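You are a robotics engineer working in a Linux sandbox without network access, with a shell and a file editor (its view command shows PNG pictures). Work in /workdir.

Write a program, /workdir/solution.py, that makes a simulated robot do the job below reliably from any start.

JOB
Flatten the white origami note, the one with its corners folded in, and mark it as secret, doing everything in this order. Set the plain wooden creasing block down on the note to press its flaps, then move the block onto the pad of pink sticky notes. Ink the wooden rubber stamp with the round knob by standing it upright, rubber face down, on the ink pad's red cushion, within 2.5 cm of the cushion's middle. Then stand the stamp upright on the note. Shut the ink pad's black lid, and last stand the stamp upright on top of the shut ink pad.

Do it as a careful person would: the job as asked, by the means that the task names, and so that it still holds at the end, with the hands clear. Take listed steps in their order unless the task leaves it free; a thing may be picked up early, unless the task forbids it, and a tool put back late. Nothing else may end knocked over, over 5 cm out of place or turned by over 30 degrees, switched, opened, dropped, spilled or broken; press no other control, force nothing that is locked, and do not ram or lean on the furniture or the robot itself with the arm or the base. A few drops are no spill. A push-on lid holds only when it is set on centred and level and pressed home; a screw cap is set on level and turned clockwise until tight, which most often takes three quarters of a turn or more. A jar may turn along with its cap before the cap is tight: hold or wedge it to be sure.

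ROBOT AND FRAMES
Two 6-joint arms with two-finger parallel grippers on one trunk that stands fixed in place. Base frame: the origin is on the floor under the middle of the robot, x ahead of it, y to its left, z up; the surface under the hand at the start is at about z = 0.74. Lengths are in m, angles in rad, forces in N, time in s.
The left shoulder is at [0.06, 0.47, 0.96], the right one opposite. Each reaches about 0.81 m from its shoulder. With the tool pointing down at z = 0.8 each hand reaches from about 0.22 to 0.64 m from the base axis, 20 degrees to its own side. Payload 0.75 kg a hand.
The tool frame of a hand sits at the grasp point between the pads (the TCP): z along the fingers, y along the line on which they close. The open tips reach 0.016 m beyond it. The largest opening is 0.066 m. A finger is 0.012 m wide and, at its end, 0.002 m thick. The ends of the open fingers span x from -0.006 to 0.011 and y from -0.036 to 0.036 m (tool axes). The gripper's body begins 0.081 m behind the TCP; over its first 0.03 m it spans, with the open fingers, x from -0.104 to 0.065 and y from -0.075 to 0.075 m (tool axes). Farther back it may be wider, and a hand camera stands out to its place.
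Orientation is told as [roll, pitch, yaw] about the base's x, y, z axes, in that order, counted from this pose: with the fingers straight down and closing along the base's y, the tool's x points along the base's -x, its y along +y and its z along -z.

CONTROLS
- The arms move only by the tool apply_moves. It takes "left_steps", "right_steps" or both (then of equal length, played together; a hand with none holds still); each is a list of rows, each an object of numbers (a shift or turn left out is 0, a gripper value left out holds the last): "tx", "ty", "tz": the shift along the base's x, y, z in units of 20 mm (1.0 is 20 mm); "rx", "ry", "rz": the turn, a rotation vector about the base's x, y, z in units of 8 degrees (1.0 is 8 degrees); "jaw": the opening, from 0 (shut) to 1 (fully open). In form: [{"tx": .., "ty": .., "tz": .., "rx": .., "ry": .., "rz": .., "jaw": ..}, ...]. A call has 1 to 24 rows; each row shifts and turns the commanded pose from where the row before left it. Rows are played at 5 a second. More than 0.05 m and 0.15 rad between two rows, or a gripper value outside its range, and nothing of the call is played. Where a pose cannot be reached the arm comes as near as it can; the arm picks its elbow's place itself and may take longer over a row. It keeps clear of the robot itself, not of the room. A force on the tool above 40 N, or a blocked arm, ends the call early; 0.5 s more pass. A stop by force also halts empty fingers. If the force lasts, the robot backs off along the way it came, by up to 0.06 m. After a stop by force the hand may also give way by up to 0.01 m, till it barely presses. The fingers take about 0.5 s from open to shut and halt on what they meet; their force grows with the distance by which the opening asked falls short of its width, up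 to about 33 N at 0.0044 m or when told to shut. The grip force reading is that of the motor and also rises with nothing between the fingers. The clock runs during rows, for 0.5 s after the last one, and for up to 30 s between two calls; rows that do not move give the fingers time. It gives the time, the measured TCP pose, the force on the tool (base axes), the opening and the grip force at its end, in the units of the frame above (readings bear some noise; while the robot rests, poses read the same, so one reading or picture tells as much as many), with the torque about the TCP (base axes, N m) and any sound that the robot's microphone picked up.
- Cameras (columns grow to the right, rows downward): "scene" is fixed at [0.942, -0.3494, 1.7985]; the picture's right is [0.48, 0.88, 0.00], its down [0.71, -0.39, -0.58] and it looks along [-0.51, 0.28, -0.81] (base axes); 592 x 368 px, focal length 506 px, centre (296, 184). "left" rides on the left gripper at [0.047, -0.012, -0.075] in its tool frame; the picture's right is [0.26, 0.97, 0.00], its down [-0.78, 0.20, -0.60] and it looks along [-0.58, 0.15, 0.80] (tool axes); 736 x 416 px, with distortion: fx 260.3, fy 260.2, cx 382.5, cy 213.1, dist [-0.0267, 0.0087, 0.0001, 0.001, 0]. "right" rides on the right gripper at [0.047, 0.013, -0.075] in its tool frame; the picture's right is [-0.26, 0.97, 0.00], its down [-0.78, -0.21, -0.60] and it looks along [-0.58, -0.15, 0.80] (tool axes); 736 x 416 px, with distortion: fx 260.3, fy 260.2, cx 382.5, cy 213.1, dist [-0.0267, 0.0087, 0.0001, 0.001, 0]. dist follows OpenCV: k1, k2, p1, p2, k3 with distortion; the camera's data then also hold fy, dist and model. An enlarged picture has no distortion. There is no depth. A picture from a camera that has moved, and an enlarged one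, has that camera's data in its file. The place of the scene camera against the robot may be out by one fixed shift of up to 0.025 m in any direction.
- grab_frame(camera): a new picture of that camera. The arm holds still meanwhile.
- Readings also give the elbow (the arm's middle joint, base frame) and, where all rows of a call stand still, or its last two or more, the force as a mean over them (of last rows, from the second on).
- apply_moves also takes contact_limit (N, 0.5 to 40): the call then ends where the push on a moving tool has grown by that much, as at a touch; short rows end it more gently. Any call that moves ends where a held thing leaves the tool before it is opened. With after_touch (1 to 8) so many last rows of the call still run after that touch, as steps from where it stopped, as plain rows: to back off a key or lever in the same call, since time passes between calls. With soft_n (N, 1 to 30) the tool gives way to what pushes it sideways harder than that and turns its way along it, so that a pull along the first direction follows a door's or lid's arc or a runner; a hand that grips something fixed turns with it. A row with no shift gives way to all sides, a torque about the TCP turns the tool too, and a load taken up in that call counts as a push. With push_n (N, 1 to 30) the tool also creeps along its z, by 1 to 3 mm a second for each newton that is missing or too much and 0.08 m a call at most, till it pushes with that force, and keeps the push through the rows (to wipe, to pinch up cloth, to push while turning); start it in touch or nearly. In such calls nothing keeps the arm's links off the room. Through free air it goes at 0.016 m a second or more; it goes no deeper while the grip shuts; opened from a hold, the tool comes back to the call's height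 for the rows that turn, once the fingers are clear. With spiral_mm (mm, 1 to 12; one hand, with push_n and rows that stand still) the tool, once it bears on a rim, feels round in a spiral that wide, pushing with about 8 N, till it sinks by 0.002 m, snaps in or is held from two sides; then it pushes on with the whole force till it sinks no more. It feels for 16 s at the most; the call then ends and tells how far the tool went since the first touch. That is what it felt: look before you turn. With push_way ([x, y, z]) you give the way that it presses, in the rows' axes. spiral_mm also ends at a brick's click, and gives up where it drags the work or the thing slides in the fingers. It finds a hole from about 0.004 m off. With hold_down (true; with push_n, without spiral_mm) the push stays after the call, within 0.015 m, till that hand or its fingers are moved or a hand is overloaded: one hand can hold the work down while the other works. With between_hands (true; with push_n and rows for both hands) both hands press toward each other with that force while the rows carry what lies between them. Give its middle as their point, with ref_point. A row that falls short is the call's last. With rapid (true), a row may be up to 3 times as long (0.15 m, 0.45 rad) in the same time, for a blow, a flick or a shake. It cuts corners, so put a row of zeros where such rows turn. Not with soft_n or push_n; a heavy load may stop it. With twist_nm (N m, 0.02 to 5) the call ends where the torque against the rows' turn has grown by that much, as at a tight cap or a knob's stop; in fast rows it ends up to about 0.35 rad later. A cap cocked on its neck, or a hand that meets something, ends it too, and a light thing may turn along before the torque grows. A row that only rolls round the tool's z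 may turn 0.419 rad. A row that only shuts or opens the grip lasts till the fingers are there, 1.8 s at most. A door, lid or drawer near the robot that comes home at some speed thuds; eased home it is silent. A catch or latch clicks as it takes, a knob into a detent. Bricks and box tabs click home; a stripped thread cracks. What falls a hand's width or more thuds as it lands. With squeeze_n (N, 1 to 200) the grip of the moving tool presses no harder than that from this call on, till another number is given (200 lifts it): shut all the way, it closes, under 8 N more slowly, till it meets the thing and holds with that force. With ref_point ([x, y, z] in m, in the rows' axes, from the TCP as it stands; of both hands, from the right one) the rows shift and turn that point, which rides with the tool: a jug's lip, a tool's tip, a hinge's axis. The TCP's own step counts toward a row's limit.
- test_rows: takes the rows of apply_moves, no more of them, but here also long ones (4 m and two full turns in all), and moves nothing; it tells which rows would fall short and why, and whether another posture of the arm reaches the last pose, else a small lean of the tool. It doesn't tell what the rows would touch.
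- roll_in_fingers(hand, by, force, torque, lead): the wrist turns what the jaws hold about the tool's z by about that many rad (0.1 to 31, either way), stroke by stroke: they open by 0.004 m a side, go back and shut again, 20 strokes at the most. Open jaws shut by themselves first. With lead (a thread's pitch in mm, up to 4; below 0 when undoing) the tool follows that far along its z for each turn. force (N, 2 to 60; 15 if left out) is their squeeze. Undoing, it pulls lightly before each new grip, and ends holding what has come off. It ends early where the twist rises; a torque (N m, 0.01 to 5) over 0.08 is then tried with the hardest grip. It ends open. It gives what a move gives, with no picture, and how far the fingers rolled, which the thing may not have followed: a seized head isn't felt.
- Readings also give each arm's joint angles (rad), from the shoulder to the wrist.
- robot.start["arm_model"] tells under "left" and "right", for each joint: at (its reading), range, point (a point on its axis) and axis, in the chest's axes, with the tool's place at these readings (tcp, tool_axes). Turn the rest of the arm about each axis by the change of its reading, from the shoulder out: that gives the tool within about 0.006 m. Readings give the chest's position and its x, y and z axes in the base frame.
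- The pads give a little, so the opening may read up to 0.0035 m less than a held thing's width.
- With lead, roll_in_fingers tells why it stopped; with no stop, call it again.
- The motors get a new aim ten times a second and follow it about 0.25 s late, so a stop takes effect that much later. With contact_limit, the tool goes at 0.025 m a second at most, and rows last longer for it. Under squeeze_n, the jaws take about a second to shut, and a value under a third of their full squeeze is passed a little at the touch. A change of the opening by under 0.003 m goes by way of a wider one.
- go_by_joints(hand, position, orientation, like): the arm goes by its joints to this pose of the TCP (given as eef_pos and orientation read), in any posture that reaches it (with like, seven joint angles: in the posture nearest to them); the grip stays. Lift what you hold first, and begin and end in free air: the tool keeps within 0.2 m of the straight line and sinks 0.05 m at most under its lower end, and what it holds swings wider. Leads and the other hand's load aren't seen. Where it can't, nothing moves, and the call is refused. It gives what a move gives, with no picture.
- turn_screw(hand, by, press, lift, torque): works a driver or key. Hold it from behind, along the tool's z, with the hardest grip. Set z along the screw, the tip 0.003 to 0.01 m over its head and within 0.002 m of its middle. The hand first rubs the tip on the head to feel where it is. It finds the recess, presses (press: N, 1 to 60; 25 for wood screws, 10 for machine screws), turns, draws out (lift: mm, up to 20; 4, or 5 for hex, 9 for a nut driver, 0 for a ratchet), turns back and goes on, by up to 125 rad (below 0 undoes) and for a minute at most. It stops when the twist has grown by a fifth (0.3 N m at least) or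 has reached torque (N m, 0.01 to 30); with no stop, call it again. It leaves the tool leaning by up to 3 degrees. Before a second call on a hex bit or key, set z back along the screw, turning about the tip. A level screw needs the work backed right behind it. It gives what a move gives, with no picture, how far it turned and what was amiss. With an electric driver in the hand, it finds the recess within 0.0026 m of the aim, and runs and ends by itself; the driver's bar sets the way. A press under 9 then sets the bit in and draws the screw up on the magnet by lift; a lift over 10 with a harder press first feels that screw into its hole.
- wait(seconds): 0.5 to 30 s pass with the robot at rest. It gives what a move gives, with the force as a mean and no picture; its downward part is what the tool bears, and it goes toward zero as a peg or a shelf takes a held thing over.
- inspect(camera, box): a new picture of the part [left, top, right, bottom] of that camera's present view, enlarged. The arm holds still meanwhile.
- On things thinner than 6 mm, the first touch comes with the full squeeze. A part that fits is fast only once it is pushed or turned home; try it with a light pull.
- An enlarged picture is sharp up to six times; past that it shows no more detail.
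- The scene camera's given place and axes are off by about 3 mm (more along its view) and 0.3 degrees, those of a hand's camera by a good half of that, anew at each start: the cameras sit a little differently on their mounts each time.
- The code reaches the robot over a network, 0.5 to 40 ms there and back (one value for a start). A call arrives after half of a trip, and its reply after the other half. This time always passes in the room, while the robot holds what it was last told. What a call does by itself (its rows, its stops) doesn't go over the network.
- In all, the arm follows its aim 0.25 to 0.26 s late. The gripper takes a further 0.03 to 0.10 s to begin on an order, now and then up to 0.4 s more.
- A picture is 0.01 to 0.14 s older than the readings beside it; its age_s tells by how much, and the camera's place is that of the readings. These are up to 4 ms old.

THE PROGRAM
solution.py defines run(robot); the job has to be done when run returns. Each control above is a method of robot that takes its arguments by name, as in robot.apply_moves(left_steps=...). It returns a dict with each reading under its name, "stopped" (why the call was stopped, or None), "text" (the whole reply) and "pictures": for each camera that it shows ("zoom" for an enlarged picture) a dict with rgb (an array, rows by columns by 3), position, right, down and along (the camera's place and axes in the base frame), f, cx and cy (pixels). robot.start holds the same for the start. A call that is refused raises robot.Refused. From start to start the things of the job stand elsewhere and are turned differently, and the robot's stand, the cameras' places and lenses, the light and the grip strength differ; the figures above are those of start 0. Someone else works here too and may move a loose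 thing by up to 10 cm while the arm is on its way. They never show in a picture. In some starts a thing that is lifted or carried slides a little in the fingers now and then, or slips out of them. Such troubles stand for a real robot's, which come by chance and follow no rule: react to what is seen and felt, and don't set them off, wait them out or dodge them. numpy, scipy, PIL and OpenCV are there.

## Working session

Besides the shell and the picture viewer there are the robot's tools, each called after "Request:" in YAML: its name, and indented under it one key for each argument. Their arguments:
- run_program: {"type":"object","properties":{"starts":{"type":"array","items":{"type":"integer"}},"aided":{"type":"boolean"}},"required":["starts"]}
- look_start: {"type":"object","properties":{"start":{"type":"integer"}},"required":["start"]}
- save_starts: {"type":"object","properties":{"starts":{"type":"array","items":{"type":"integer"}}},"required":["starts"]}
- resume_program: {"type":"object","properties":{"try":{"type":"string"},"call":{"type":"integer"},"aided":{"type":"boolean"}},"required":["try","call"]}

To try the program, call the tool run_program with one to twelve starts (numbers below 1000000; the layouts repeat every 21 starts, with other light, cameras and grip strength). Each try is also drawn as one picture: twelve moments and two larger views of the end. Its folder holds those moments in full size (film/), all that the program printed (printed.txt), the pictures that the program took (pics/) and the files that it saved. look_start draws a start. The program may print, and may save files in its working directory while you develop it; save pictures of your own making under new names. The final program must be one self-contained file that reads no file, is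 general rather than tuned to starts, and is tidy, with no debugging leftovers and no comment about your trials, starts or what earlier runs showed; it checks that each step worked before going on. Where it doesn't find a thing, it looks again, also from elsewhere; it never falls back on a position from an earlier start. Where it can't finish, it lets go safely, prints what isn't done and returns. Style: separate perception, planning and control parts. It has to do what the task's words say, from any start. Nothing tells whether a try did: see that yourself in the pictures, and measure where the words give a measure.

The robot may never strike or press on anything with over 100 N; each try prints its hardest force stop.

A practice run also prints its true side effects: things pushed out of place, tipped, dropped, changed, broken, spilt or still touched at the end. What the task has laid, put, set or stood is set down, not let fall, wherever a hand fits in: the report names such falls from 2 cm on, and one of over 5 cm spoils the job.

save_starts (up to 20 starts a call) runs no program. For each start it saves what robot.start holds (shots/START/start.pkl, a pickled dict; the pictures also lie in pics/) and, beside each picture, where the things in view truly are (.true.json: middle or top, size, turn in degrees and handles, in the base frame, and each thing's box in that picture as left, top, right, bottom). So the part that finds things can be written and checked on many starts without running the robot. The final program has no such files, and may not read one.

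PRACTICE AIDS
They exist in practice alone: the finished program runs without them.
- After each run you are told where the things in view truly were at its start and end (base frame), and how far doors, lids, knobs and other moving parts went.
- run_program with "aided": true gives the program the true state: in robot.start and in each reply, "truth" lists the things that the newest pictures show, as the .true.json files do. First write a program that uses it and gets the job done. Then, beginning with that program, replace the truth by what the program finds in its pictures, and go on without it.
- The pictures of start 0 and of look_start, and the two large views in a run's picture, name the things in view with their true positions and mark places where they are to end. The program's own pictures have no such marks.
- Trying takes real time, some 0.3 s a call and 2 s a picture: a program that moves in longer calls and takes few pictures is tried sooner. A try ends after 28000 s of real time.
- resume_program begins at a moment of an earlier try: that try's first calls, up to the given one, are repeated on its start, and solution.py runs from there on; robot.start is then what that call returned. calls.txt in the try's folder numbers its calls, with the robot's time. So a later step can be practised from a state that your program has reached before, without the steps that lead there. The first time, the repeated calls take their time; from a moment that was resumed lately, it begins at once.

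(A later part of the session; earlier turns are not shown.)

View /workdir/dev/v/ver0.png

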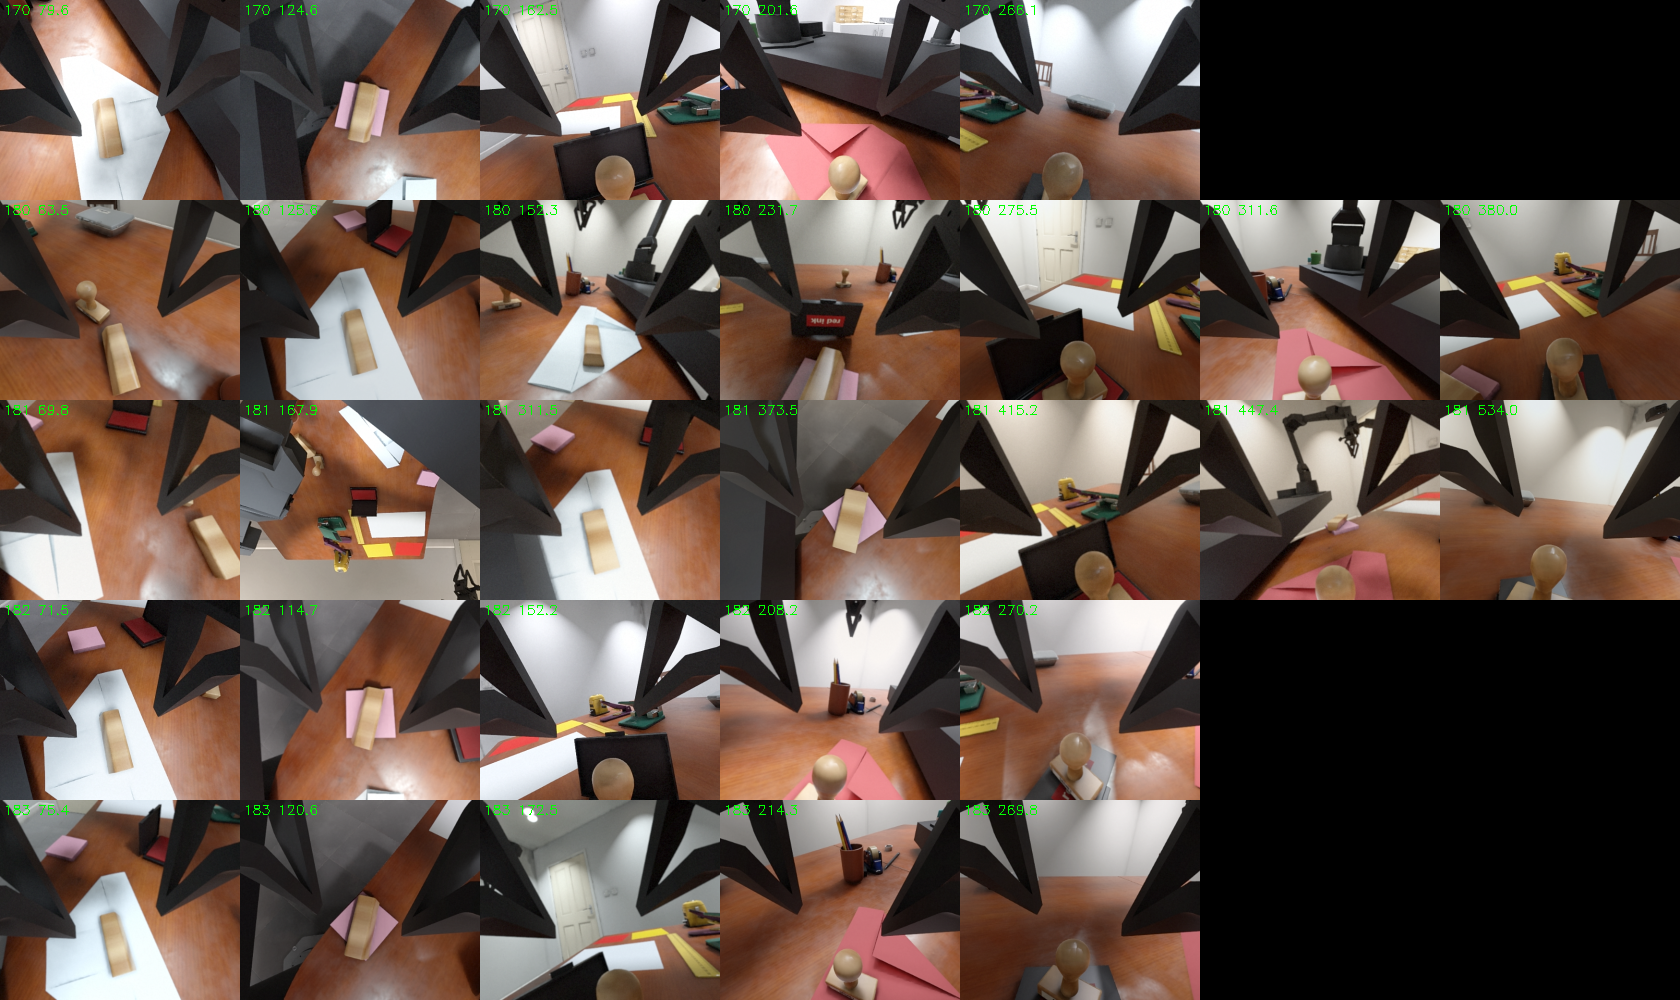

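```bash
cd /workdir; ls -la dev/v v 2>/dev/null; ls runs/059_start181 runs/059_start181/film; cat dev/verify.py; cat dev/verify2.py; cat dev/upics.py
```

```text
dev/v:
total 10264
drwxr-xr-x  2 agent agent    4096 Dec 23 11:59 .
drwxr-xr-x 10 agent agent    4096 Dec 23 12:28 ..
-rw-r--r--  1 agent agent 1057722 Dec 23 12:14 m1.png
-rw-r--r--  1 agent agent 1322388 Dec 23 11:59 m157.png
-rw-r--r--  1 agent agent  808702 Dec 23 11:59 m161.png
-rw-r--r--  1 agent agent 1799826 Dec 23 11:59 m167.png
-rw-r--r--  1 agent agent  467310 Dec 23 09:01 m2.png
-rw-r--r--  1 agent agent  771315 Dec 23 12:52 ver.png
-rw-r--r--  1 agent agent 2037475 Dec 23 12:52 ver0.png
-rw-r--r--  1 agent agent 1868754 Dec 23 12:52 ver1.png
-rw-r--r--  1 agent agent  345680 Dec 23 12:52 ver2.png
runs/059_start181:
calls.txt
film
film.png
pics
printed.txt
solution.py

runs/059_start181/film:
00_0s.png
01_46s.png
02_107s.png
03_194s.png
04_275s.png
05_359s.png
06_415s.png
07_448s.png
08_490s.png
09_518s.png
10_572s.png
11_572s.png
import sys,glob,cv2,numpy as np
rows=[]
runs=sorted(glob.glob(f'/workdir/runs/{sys.argv[1]}*'))
for r in runs:
    pics=[p for p in sorted(glob.glob(r+'/pics/*.png')) if '/000_' not in p];k=0;row=[]
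    for l in open(r+'/calls.txt'):
        w=l.split()
        if w[-1] in('grab_frame','inspect'): k+=1
        if w[-1]=='wait':
            im=cv2.imread(pics[k])[:416,130:630];im=(255*(im/255.)**.75).astype(np.uint8)
            im=cv2.resize(im[::-1,::-1],(240,200),interpolation=cv2.INTER_AREA)
            cv2.putText(im,f"{r.split('start')[1]} {w[1]}",(3,14),0,.45,(0,255,0),1);row.append(im)
    rows.append(row)
for j in range(0,len(rows),5):
    part=rows[j:j+5];n=max(map(len,part))
    cv2.imwrite(f'v/ver{j//5}.png',np.vstack([np.hstack(r+[np.zeros_like(r[0])]*(n-len(r))) for r in part]))
from common import *
tiles=[]
for r in sorted(glob.glob(f'/workdir/runs/{sys.argv[1]}*')):
    pics=[p for p in sorted(glob.glob(r+'/pics/*.png')) if '/000_' not in p];k=0;ks=[];s=int(r.split('start')[1])
    for l in open(r+'/calls.txt'):
        w=l.split()
        if w[-1] in('grab_frame','inspect'): k+=1
        if w[-1]=='wait': ks.append(k)
    from t_plan import world_of
    _,w=world_of(s%21);del w.poses[BLOCK],w.poses[STAMP];o=f'{s}';col=[]
    for k,t in((ks[-3],PAD),(ks[-2],NOTE)):
        p=next(p for p in pics[k:] if 'scene' in p);d=json.load(open(p[:-3]+'json'));d['rgb']=cv2.imread(p)[...,::-1]
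        v=View.from_picture(d,[]);w.poses.pop(STAMP,None);w.note_colour='inked'
        a=track(v,w,t)
        if a.score>.5: w.poses[t]=a.pose
        b=search_at(v,w,STAMP,w.poses[t]);o+=f' {t} {gap(a.pose,b.pose)*1e3:.0f}mm ({a.score:.2f},{b.score:.2f})'
        c=v.project(w.poses[t][:3,3]+[0,0,.02]);col.append(cv2.resize(cv2.getRectSubPix(bgr(v),(80,80),tuple(map(float,c))),(160,160),interpolation=cv2.INTER_CUBIC))
    cv2.putText(col[0],str(s),(3,14),0,.45,(0,255,0),1);tiles.append(np.vstack(col));print(o)
cv2.imwrite('v/ver.png',np.hstack(tiles))
# run t0 t1 [kinds regex] [cols] [width]: pictures of an unaided try -> v/m1.png
import glob,cv2,numpy as np,sys,re
a=sys.argv;r='/workdir/runs/'+a[1];kind=a[4] if len(a)>4 else 'left|right|zoom';n=int(a[5]) if len(a)>5 else 6;W=int(a[6]) if len(a)>6 else 260
pics=[p for p in sorted(glob.glob(r+'/pics/*.png')) if '/000_' not in p];k=0;t=[]
for l in open(r+'/calls.txt'):
    w=l.split()
    if w[-1] in('grab_frame','inspect'):
        if float(a[2])<float(w[1])<float(a[3]) and re.search(kind,pics[k].split('/')[-1]):
            im=cv2.resize(cv2.imread(pics[k]),(W,int(W*.58)),interpolation=cv2.INTER_AREA);im=(255*(im/255.)**.75).astype(np.uint8);cv2.putText(im,f'{w[1]} c{w[0]} {pics[k][-8:-4]}',(3,14),0,.45,(0,255,0),1);t.append(im)
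        k+=1
t+=[t[0]*0]*(-len(t)%n)
cv2.imwrite('/workdir/dev/v/m1.png',np.vstack([np.hstack(t[i:i+n]) for i in range(0,len(t),n)]))
```

View /workdir/dev/v/ver1.png

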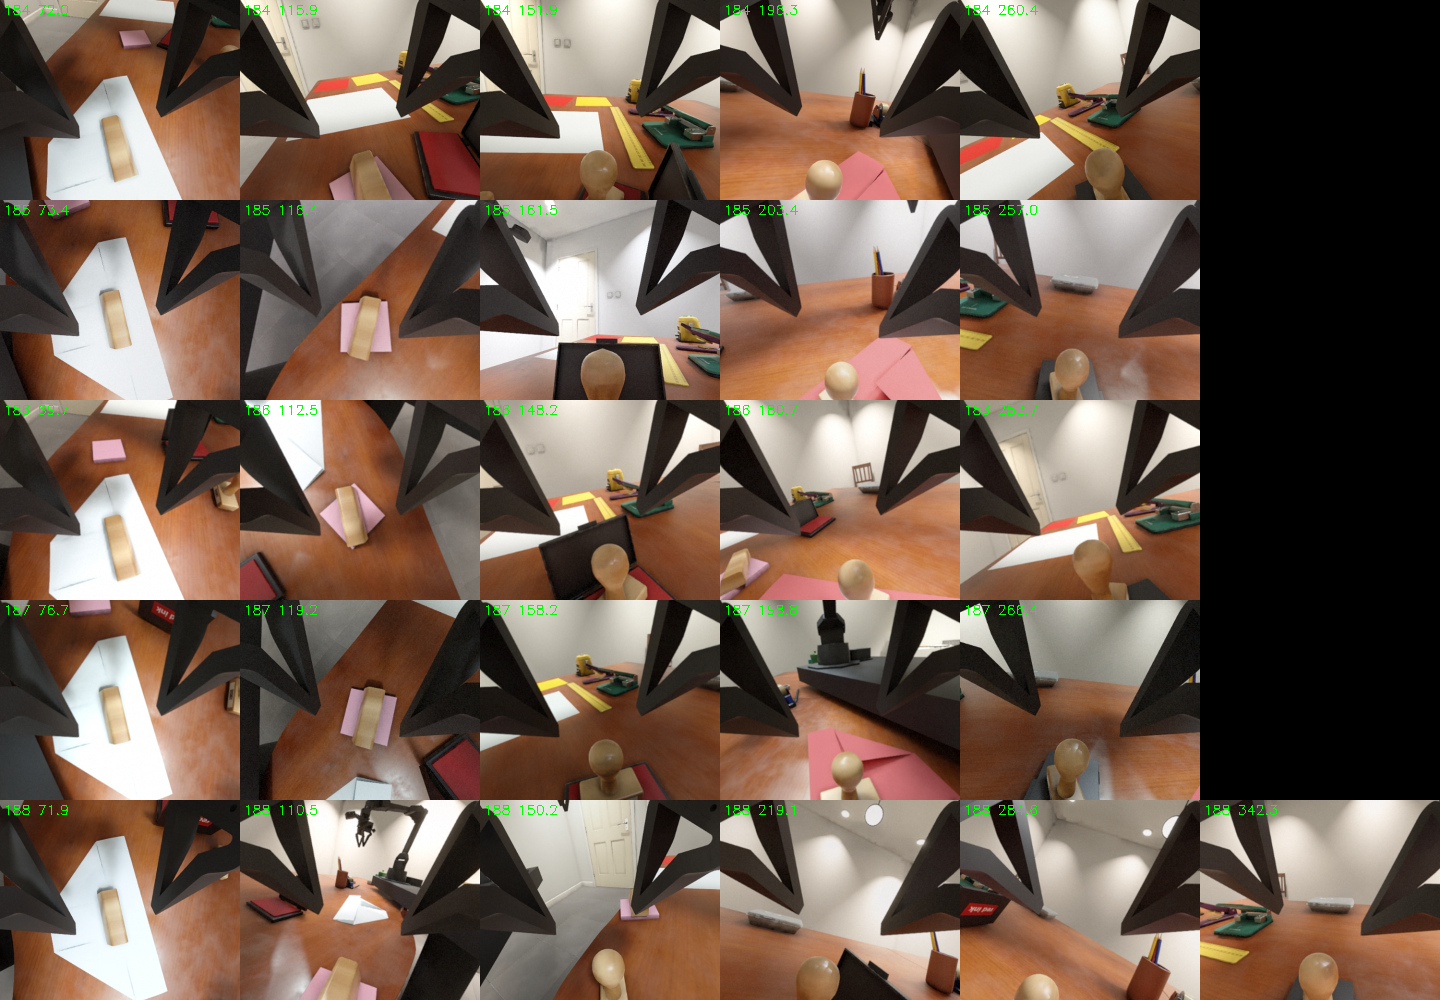

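View /workdir/dev/v/ver2.png

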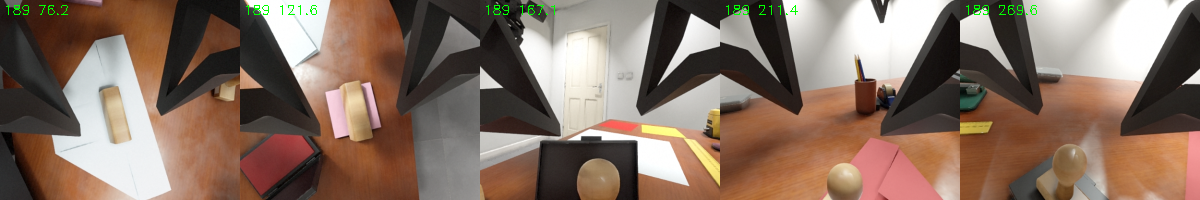

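View /workdir/dev/v/ver.png

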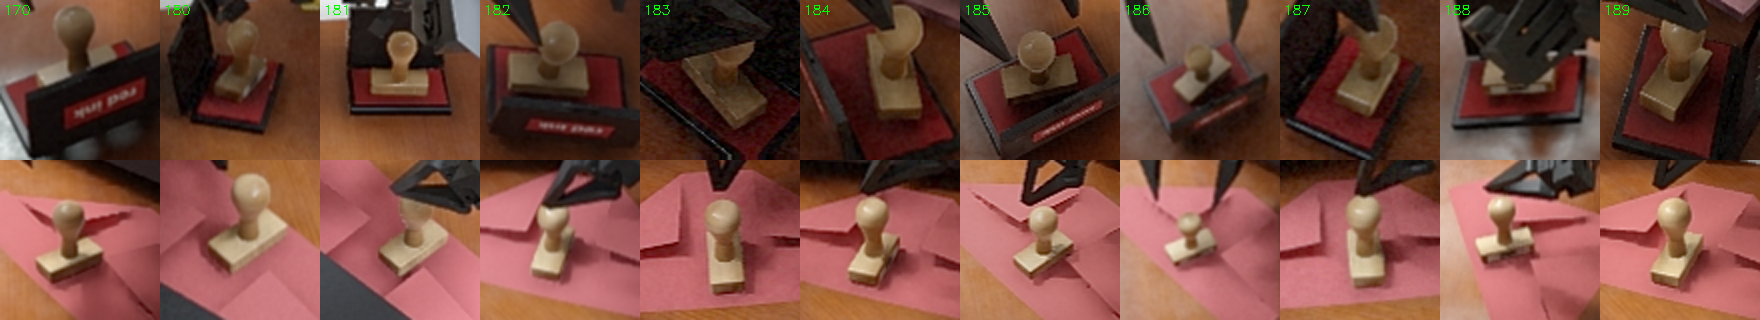

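```bash
cd /workdir/dev; python3 upics.py 059_start181 40 320 'left|right|zoom' 7 240
```

```text
(no output)
```

View /workdir/dev/v/m1.png

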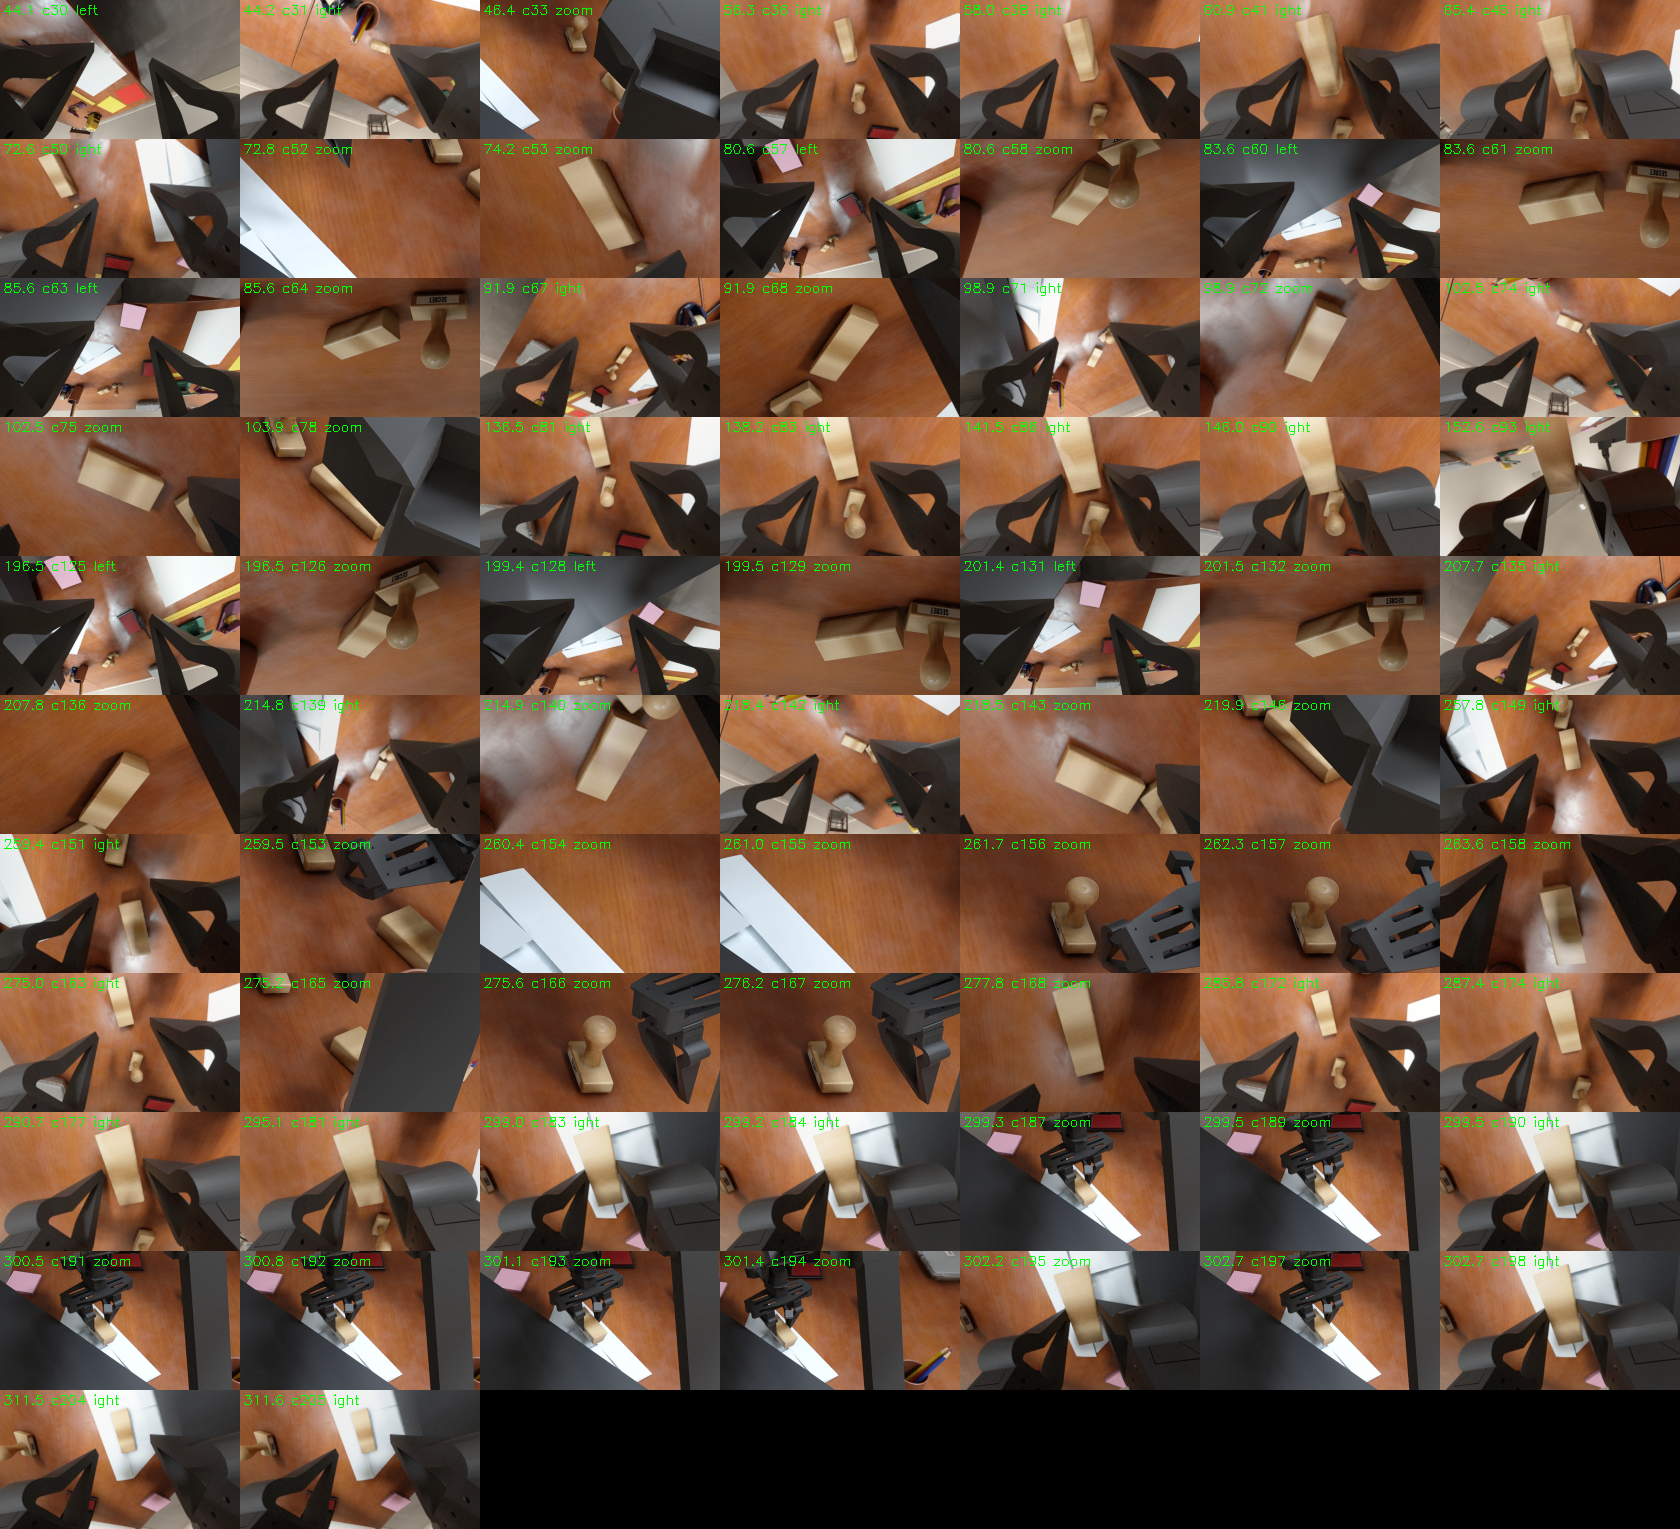

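```bash
cd /workdir; cat src/e_job.py
```

```text
# ======================================================================================
# The job
# ======================================================================================

ATTEMPTS = 8
HELD_OPENING = {STAMP: (0.018, 0.034), BLOCK: (0.017, 0.039)}
SQUEEZE = {STAMP: 200, BLOCK: 12}  # N; the block tapers, so a hard grip would force it out of the fingers
PAPER_GAP = {BLOCK: 0.002, STAMP: -0.002}  # at which things are let go: the note slides from under a hand that presses
DAB_DEPTHS = np.arange(0.007, 0.023, 0.003)  # the soft arm's aims below the paper; pressed hard, it clings to the stamp
MOST_DRIFT = 0.025, 14 * DEG  # no more dabs once they have shifted or turned the note that far
PLACING_TOLERANCE = {NOTE: 0.045, STICKY: 0.022, PAD: 0.019}


@dataclass
class Load:
    """A thing in a hand, with the tool's pose in its frame and the pose that it was taken from."""
    arm: Arm
    name: str
    grasp: np.ndarray
    origin: np.ndarray


class Job:
    def __init__(self, robot):
        self.world, self.rig = World(), Rig(robot)
        self.arms = self.rig.arms
        self.eyes, self.planner = Eyes(self.rig, self.world), Planner(self.world, self.arms)
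        eye = self.rig.shoot("scene").view.eye
        self.parking = {side: self.planner.parking(side, eye) for side in self.arms}
        self.load, self.note_home, self.plans_tried = None, None, []
        self.block_in_doubt = False

    def steps(self):
        return [("find the things on the desk", self.survey),
                ("set the block on the note", partial(self.put, BLOCK, NOTE)),
                ("move the block on to the sticky notes", partial(self.put, BLOCK, STICKY)),
                ("ink the stamp", partial(self.put, STAMP, PAD)),
                ("stand the stamp on the note", self.mark_note),
                ("shut the ink pad", self.shut_lid),
                ("stand the stamp on the shut ink pad", partial(self.put, STAMP, PAD, inked=True)),
                ("check that all has stayed in place", self.check_result)]

    def persist(self, step):
        """Carry out a step, starting it afresh after each setback."""
        self.plans_tried = []
        for _ in range(ATTEMPTS):
            try:
                self.free_hands()
                return step()
            except Setback as setback:
                print(f"Trying again, as {setback}.")
        raise Impossible("too many attempts went wrong")

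    # Steps

    def survey(self):
        """Find the things, and from them the errors of the arms' joints and of the scene camera."""
        self.park()
        self.world.poses.clear()
        scene = self.rig.shoot("scene")
        proofs = [proof for name in THINGS if (proof := self.eyes.seek(scene, name, upright=True))]
        if len(proofs) < 2:
            raise Setback("the scene camera shows too few of the things")
        middle = np.mean([pose[:3, 3] for pose in self.world.poses.values()], axis=0)
        shots = [self.rig.shoot(side) for side in self.tour(middle)]
        agreement = self.rig.calibration.fit([scene] + proofs + shots, self.world)
        if min(agreement.values()) < 0.55:
            raise Setback("the cameras do not agree on where the things are")
        self.park()
        self.eyes.cross_check([scene] + shots + [self.rig.shoot(side) for side in self.arms])
        for name in THINGS:
            if name not in self.world.poses:
                self.find(name)

    def put(self, name, target, inked=False):
        """Set a thing down on a target and let go. An inked stamp is left on the desk on its way only if it must be."""
        for _ in range(6):
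            if self.plans_tried:
                self.park()
            for thing in self.eyes.review():
                if thing in (name, target):
                    self.find(thing)
            if name == BLOCK and (self.block_in_doubt or overturned(name, self.world.poses[name])):
                self.examine_block()
            plan = self.planner.transfer(name, target, inked, self.eyes.bare_desk, self.plans_tried[1:])
            self.plans_tried.append(plan)
            arm = self.arms[plan.side]
            self.pick(arm, name, plan.grasp)
            was_overturned = overturned(name, self.load.origin)
            self.set_down(self.bring(target, plan.stopover))
            self.rig.call("wait", seconds=1)
            self.find(name, arm)
            if plan.stopover is None and (was_overturned or not overturned(name, self.world.poses[name])):
                self.find(target, arm)
                if self.rests_on(name, target):
                    return
        raise Setback(f"the {name} does not rest on the {target}")

    def mark_note(self):
        self.put(STAMP, NOTE, inked=True)
        if self.worth_dabbing():
            self.put(STAMP, PAD)
            self.put(STAMP, NOTE, inked=True)
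        if self.world.note_colour != "inked":
            print("Not done: the stamp stands on the note, but no ink shows on the paper.")

    def worth_dabbing(self):
        return self.world.note_colour != "inked" and not differ(self.world.settled(NOTE), self.note_home, *MOST_DRIFT)

    def shut_lid(self):
        self.eyes.review()
        self.eyes.read_lid()
        side = self.push_lid() if self.world.lid_angle > 0 else None
        if not self.eyes.read_lid(side) or self.world.lid_angle > 0:  # half hidden, a shut lid may pass for ajar
            self.park()
            if not self.eyes.read_lid():
                self.find(PAD)
        if self.world.lid_angle > 0:
            raise Setback("the lid is still open")

    def push_lid(self):
        """Push the lid over from behind till it bears the fingers; gives the side of the arm that did it."""
        side, stroke = self.planner.lid_stroke()
        arm, expected = self.arms[side], self.world.poses[PAD]
        self.travel(arm, at_height(stroke[0], TRAVEL_HEIGHT))
        self.find(PAD, arm)
        if differ(self.world.poses[PAD], expected, 0.012, 8 * DEG):
            raise Setback(f"the {PAD} has moved")
        stroke = self.world.poses[PAD] @ inv(expected) @ stroke
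        arm.set_opening(0.002, rows=2)
        arm.reach(at_height(stroke[0], TRAVEL_HEIGHT), tolerance=0.004)
        arm.reach(stroke[0], STEADY, tolerance=0.004)
        arm.follow(arm.chain.solve(stroke[1:-1]), GENTLE)
        arm.lower_till_borne(stroke[-1])
        self.world.lid_angle = 0.0
        self.free_hands()
        return side

    def check_result(self):
        self.park()
        for name, target in ((BLOCK, STICKY), (STAMP, PAD)):
            self.find(name)
            if name == BLOCK and lean(self.world.poses[BLOCK]) > 25 * DEG:
                self.examine_block()
            self.find(target)
            if not self.rests_on(name, target):
                self.put(name, target, inked=name == STAMP)
        if lean(self.world.poses[BLOCK]) > 25 * DEG:
            print("Not done: the block has tipped over and could not be set upright again.")

    def rests_on(self, name, target):
        pose = self.world.poses[name]
        centred = gap(pose, self.world.poses[target]) < PLACING_TOLERANCE[target]
        return centred and (name == BLOCK or lean(pose) < 10 * DEG)

    # Looking

    def tour(self, point):
        """Take the hands' cameras to several places from which they see a point; yields the side at each."""
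        for side, arm in self.arms.items():
            for tool in self.planner.lookouts(side, point):
                self.travel(arm, tool)
                yield side

    def find(self, name, arm=None):
        """Locate a thing; if need be with the arms out of the way, or else with them over the desk."""
        if self.eyes.locate(name, arm and arm.side):
            return
        self.park()
        last_place = self.world.poses[name][:3, 3] if name in self.world.poses else work_grid(0.1, DESK_Z).mean((0, 1))
        if not self.eyes.locate(name) and not any(self.eyes.locate(name, side) for side in self.tour(last_place)):
            raise Impossible(f"no camera shows the {name}")

    def examine_block(self):
        """See from all sides how the block lies, as in a single view one face may pass for another."""
        views = [self.eyes.close_up(side, BLOCK) for side in self.tour(self.world.poses[BLOCK][:3, 3])]
        self.park()
        self.block_in_doubt = not self.eyes.read_block_side(views + [self.eyes.close_up("scene", BLOCK)])

    # Moving and handling

    def travel(self, arm, tool):
        self.park(but=arm)
        route = self.planner.route(arm.side, tool, self.load and self.load.name)
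        arm.follow(route, STEADY if self.load else BRISK)

    def park(self, but=None):
        for side, arm in self.arms.items():
            if arm is not but and differ(arm.tool, self.parking[side], 0.05, 20 * DEG):
                arm.follow(self.planner.route(side, self.parking[side]), BRISK)

    def pick(self, arm, name, grasp):
        """Come down on a thing, looking at it on the way, grip it and lift it."""
        expected, hold = self.world.poses[name], squared(name, grasp)
        self.travel(arm, at_height(expected @ grasp @ shift(0, 0, -0.03), TRAVEL_HEIGHT))
        for rise in (0.035, 0):
            self.find(name, arm)
            if differ(self.world.poses[name], expected, 0.025, 25 * DEG):
                raise Setback(f"the {name} has moved")
            tool = self.world.poses[name] @ grasp
            if gap(arm.tool, tool) > 0.05:
                self.travel(arm, at_height(tool, TRAVEL_HEIGHT))
            if not rise:
                arm.set_opening(clear_opening(name, expected) if np.allclose(hold, grasp) else FULL_OPENING, rows=1)
                arm.reach(shift(0, 0, max(arm.tool[Z, 3] - tool[Z, 3], 0.03)) @ tool, tolerance=0.006)
            arm.reach(shift(0, 0, rise) @ tool, STEADY if rise else GENTLE, tolerance=0.005)
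        self.eyes.confirm(self.eyes.view(arm.side), name, NEAR_HAND)
        origin = self.world.poses[name]
        if differ(origin @ grasp, tool, 0.015, 25 * DEG):
            raise Setback(f"the {name} has moved")
        tool = origin @ grasp
        if not arm.reach(tool) and arm.tool[Z, 3] > tool[Z, 3] + 0.002:
            raise Setback(f"the fingers are held up above the {name}")
        arm.set_opening(min(HELD_OPENING[name][1], arm.opening - 0.008), rows=3)
        self.load = Load(arm, name, hold, origin @ grasp @ inv(hold))
        arm.grip_rising(SQUEEZE[name])
        lifted = hover_over(name, origin, grasp)
        arm.move(at_height(lifted, KNOB_HEIGHT + CARRY_HEIGHT) if name == STAMP else lifted)
        self.inspect_load()
        if name == STAMP and self.world.support(origin[:3, 3])[0] == NOTE and not self.eyes.note_lies_flat(arm.side):
            self.peel_off()

    def peel_off(self):
        """Free the stamp from the note that clings to it: the other hand holds the paper down while it rises."""
        arm = self.load.arm
        helper = next(other for other in self.arms.values() if other is not arm)
        arm.reach(shift(0, 0, 0.012) @ self.load.origin @ self.load.grasp, tolerance=0.005)
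        self.inspect_load()
        helper.set_opening(0.002, rows=2)
        tool, route = self.planner.hold_down(helper.side, arm)
        if tool is not None:
            helper.follow(route, STEADY)
            helper.lower_till_borne(tool)
            helper.move(shift(0, 0, -0.005) @ helper.tool)
        arm.move(shift(0, 0, PEEL_HEIGHT) @ arm.tool, STEADY)
        helper.move(at_height(helper.tool, TRAVEL_HEIGHT), STEADY)
        self.inspect_load()

    def check_grip(self):
        narrowest, widest = HELD_OPENING[self.load.name]
        if not narrowest < self.load.arm.opening < widest:
            raise Setback(f"the {self.load.name} is not held properly")

    def inspect_load(self):
        load = self.load
        self.check_grip()
        load.grasp = self.eyes.in_hand(load.arm.side, load.name, load.arm.tool, load.grasp)
        self.world.poses[load.name] = load.arm.tool @ inv(load.grasp)

    def bring(self, target, stopover):
        """Carry the load till it hangs over its goal, whatever has shifted meanwhile; gives that goal."""
        load, side = self.load, self.load.arm.side
        for _ in range(5):
            if stopover is None:
                goals = goals_on(self.world, load.name, target)
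            else:
                goals = stopover[None], np.zeros(1)
            goal = self.planner.goal(side, load.name, load.grasp, goals)
            if goal is None:
                raise Setback(f"this grip does not reach the {target}")
            aim, expected = hover_over(load.name, goal, load.grasp), self.world.poses[target]
            self.travel(load.arm, aim)
            self.inspect_load()
            if stopover is None:
                if not self.eyes.locate(target, side) and self.eyes.glimpse(target, side) < -0.25:
                    raise Setback(f"the {target} cannot be seen")
                goal = self.world.poses[target] @ inv(expected) @ goal
            if not differ(hover_over(load.name, goal, load.grasp), aim, 0.01, 8 * DEG):
                return goal
        raise Setback(f"the {load.name} does not come to rest over the {target}")

    def set_down(self, goal):
        load = self.load
        load.arm.reach(hover_over(load.name, goal, load.grasp), tolerance=0.005)
        if load.name == STAMP and self.world.support(goal[:3, 3])[0] == NOTE:
            goal = self.imprint(goal)
        self.release(goal)
        self.free_hands()

    def imprint(self, goal):
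        """Dab the stamp on the note, a little deeper each time, till the ink shows; gives the pose to leave it in.

        Each dab is slanted so as to draw the note back to where it lay.
        """
        load = self.load
        if self.note_home is None:
            self.note_home = self.world.settled(NOTE)
        for depth in DAB_DEPTHS:
            if not self.worth_dabbing():
                break
            before, tool = self.world.settled(NOTE), goal @ load.grasp
            load.arm.reach(shift(0, 0, 0.012) @ tool, tolerance=0.004)
            load.origin, back = goal, (self.note_home - before)[:2, 3]
            load.arm.dab(shift(*back / 2, -depth) @ tool, shift(*back, 0.02) @ tool)
            self.inspect_load()
            self.eyes.locate(NOTE, load.arm.side)
            after = self.world.settled(NOTE)
            if gap(after, before) > 0.04:
                raise Setback(f"the {NOTE} has moved")
            goal = after @ inv(before) @ goal
        return goal

    def release(self, pose):
        """Lower the load to a resting pose and let go of it."""
        load, opening = self.load, clear_opening(self.load.name, pose)
        if self.world.support(pose[:3, 3])[0] == NOTE:
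            load.arm.let_go_at(shift(0, 0, PAPER_GAP[load.name]) @ pose @ load.grasp, opening)
        else:
            load.arm.lower_till_borne(pose @ load.grasp)
            load.arm.set_opening(opening)
        self.world.poses[load.name], self.load = pose, None

    def below_hand(self):
        """The pose in which the load comes to rest straight below the hand."""
        self.world.poses[self.load.name] = self.load.arm.tool @ inv(self.load.grasp)
        return self.world.settled(self.load.name)

    def put_back(self):
        """Return the load to where it was taken from; if that has failed before, set it down where it is."""
        load = self.load
        pose, load.origin = self.below_hand() if load.origin is None else load.origin, None
        if gap(load.arm.tool, pose @ load.grasp) > 0.02:
            self.travel(load.arm, hover_over(load.name, pose, load.grasp))
        self.release(pose)

    def free_hands(self):
        """Put back what is still held, open the hands and raise them clear of the things."""
        if self.load and self.load.arm.holds_something():
            self.put_back()
        for arm in self.arms.values():
            if arm.tool[Z, 3] < DESK_Z + TRAVEL_HEIGHT - 0.02:
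                arm.follow(arm.chain.solve(np.linspace(arm.tool, at_height(arm.tool, TRAVEL_HEIGHT), 4)), STEADY)
        lost = self.load
        if lost:
            self.world.poses[lost.name], self.load = self.below_hand(), None
        for arm in self.arms.values():
            if arm.opening < FULL_OPENING - 0.004:
                arm.set_opening(FULL_OPENING, rows=2)
        if lost:
            self.block_in_doubt |= lost.name == BLOCK
            self.find(lost.name, lost.arm)


def run(robot):
    job = Job(robot)
    remaining = job.steps()
    try:
        while remaining:
            job.persist(remaining[0][1])
            remaining.pop(0)
    except Impossible as reason:
        print(f"Stopped, as {reason}. Not done: {'; '.join(title for title, _ in remaining)}.")
    try:
        job.persist(job.park)
    except Impossible:
        print("Not done: move the hands clear.")
```

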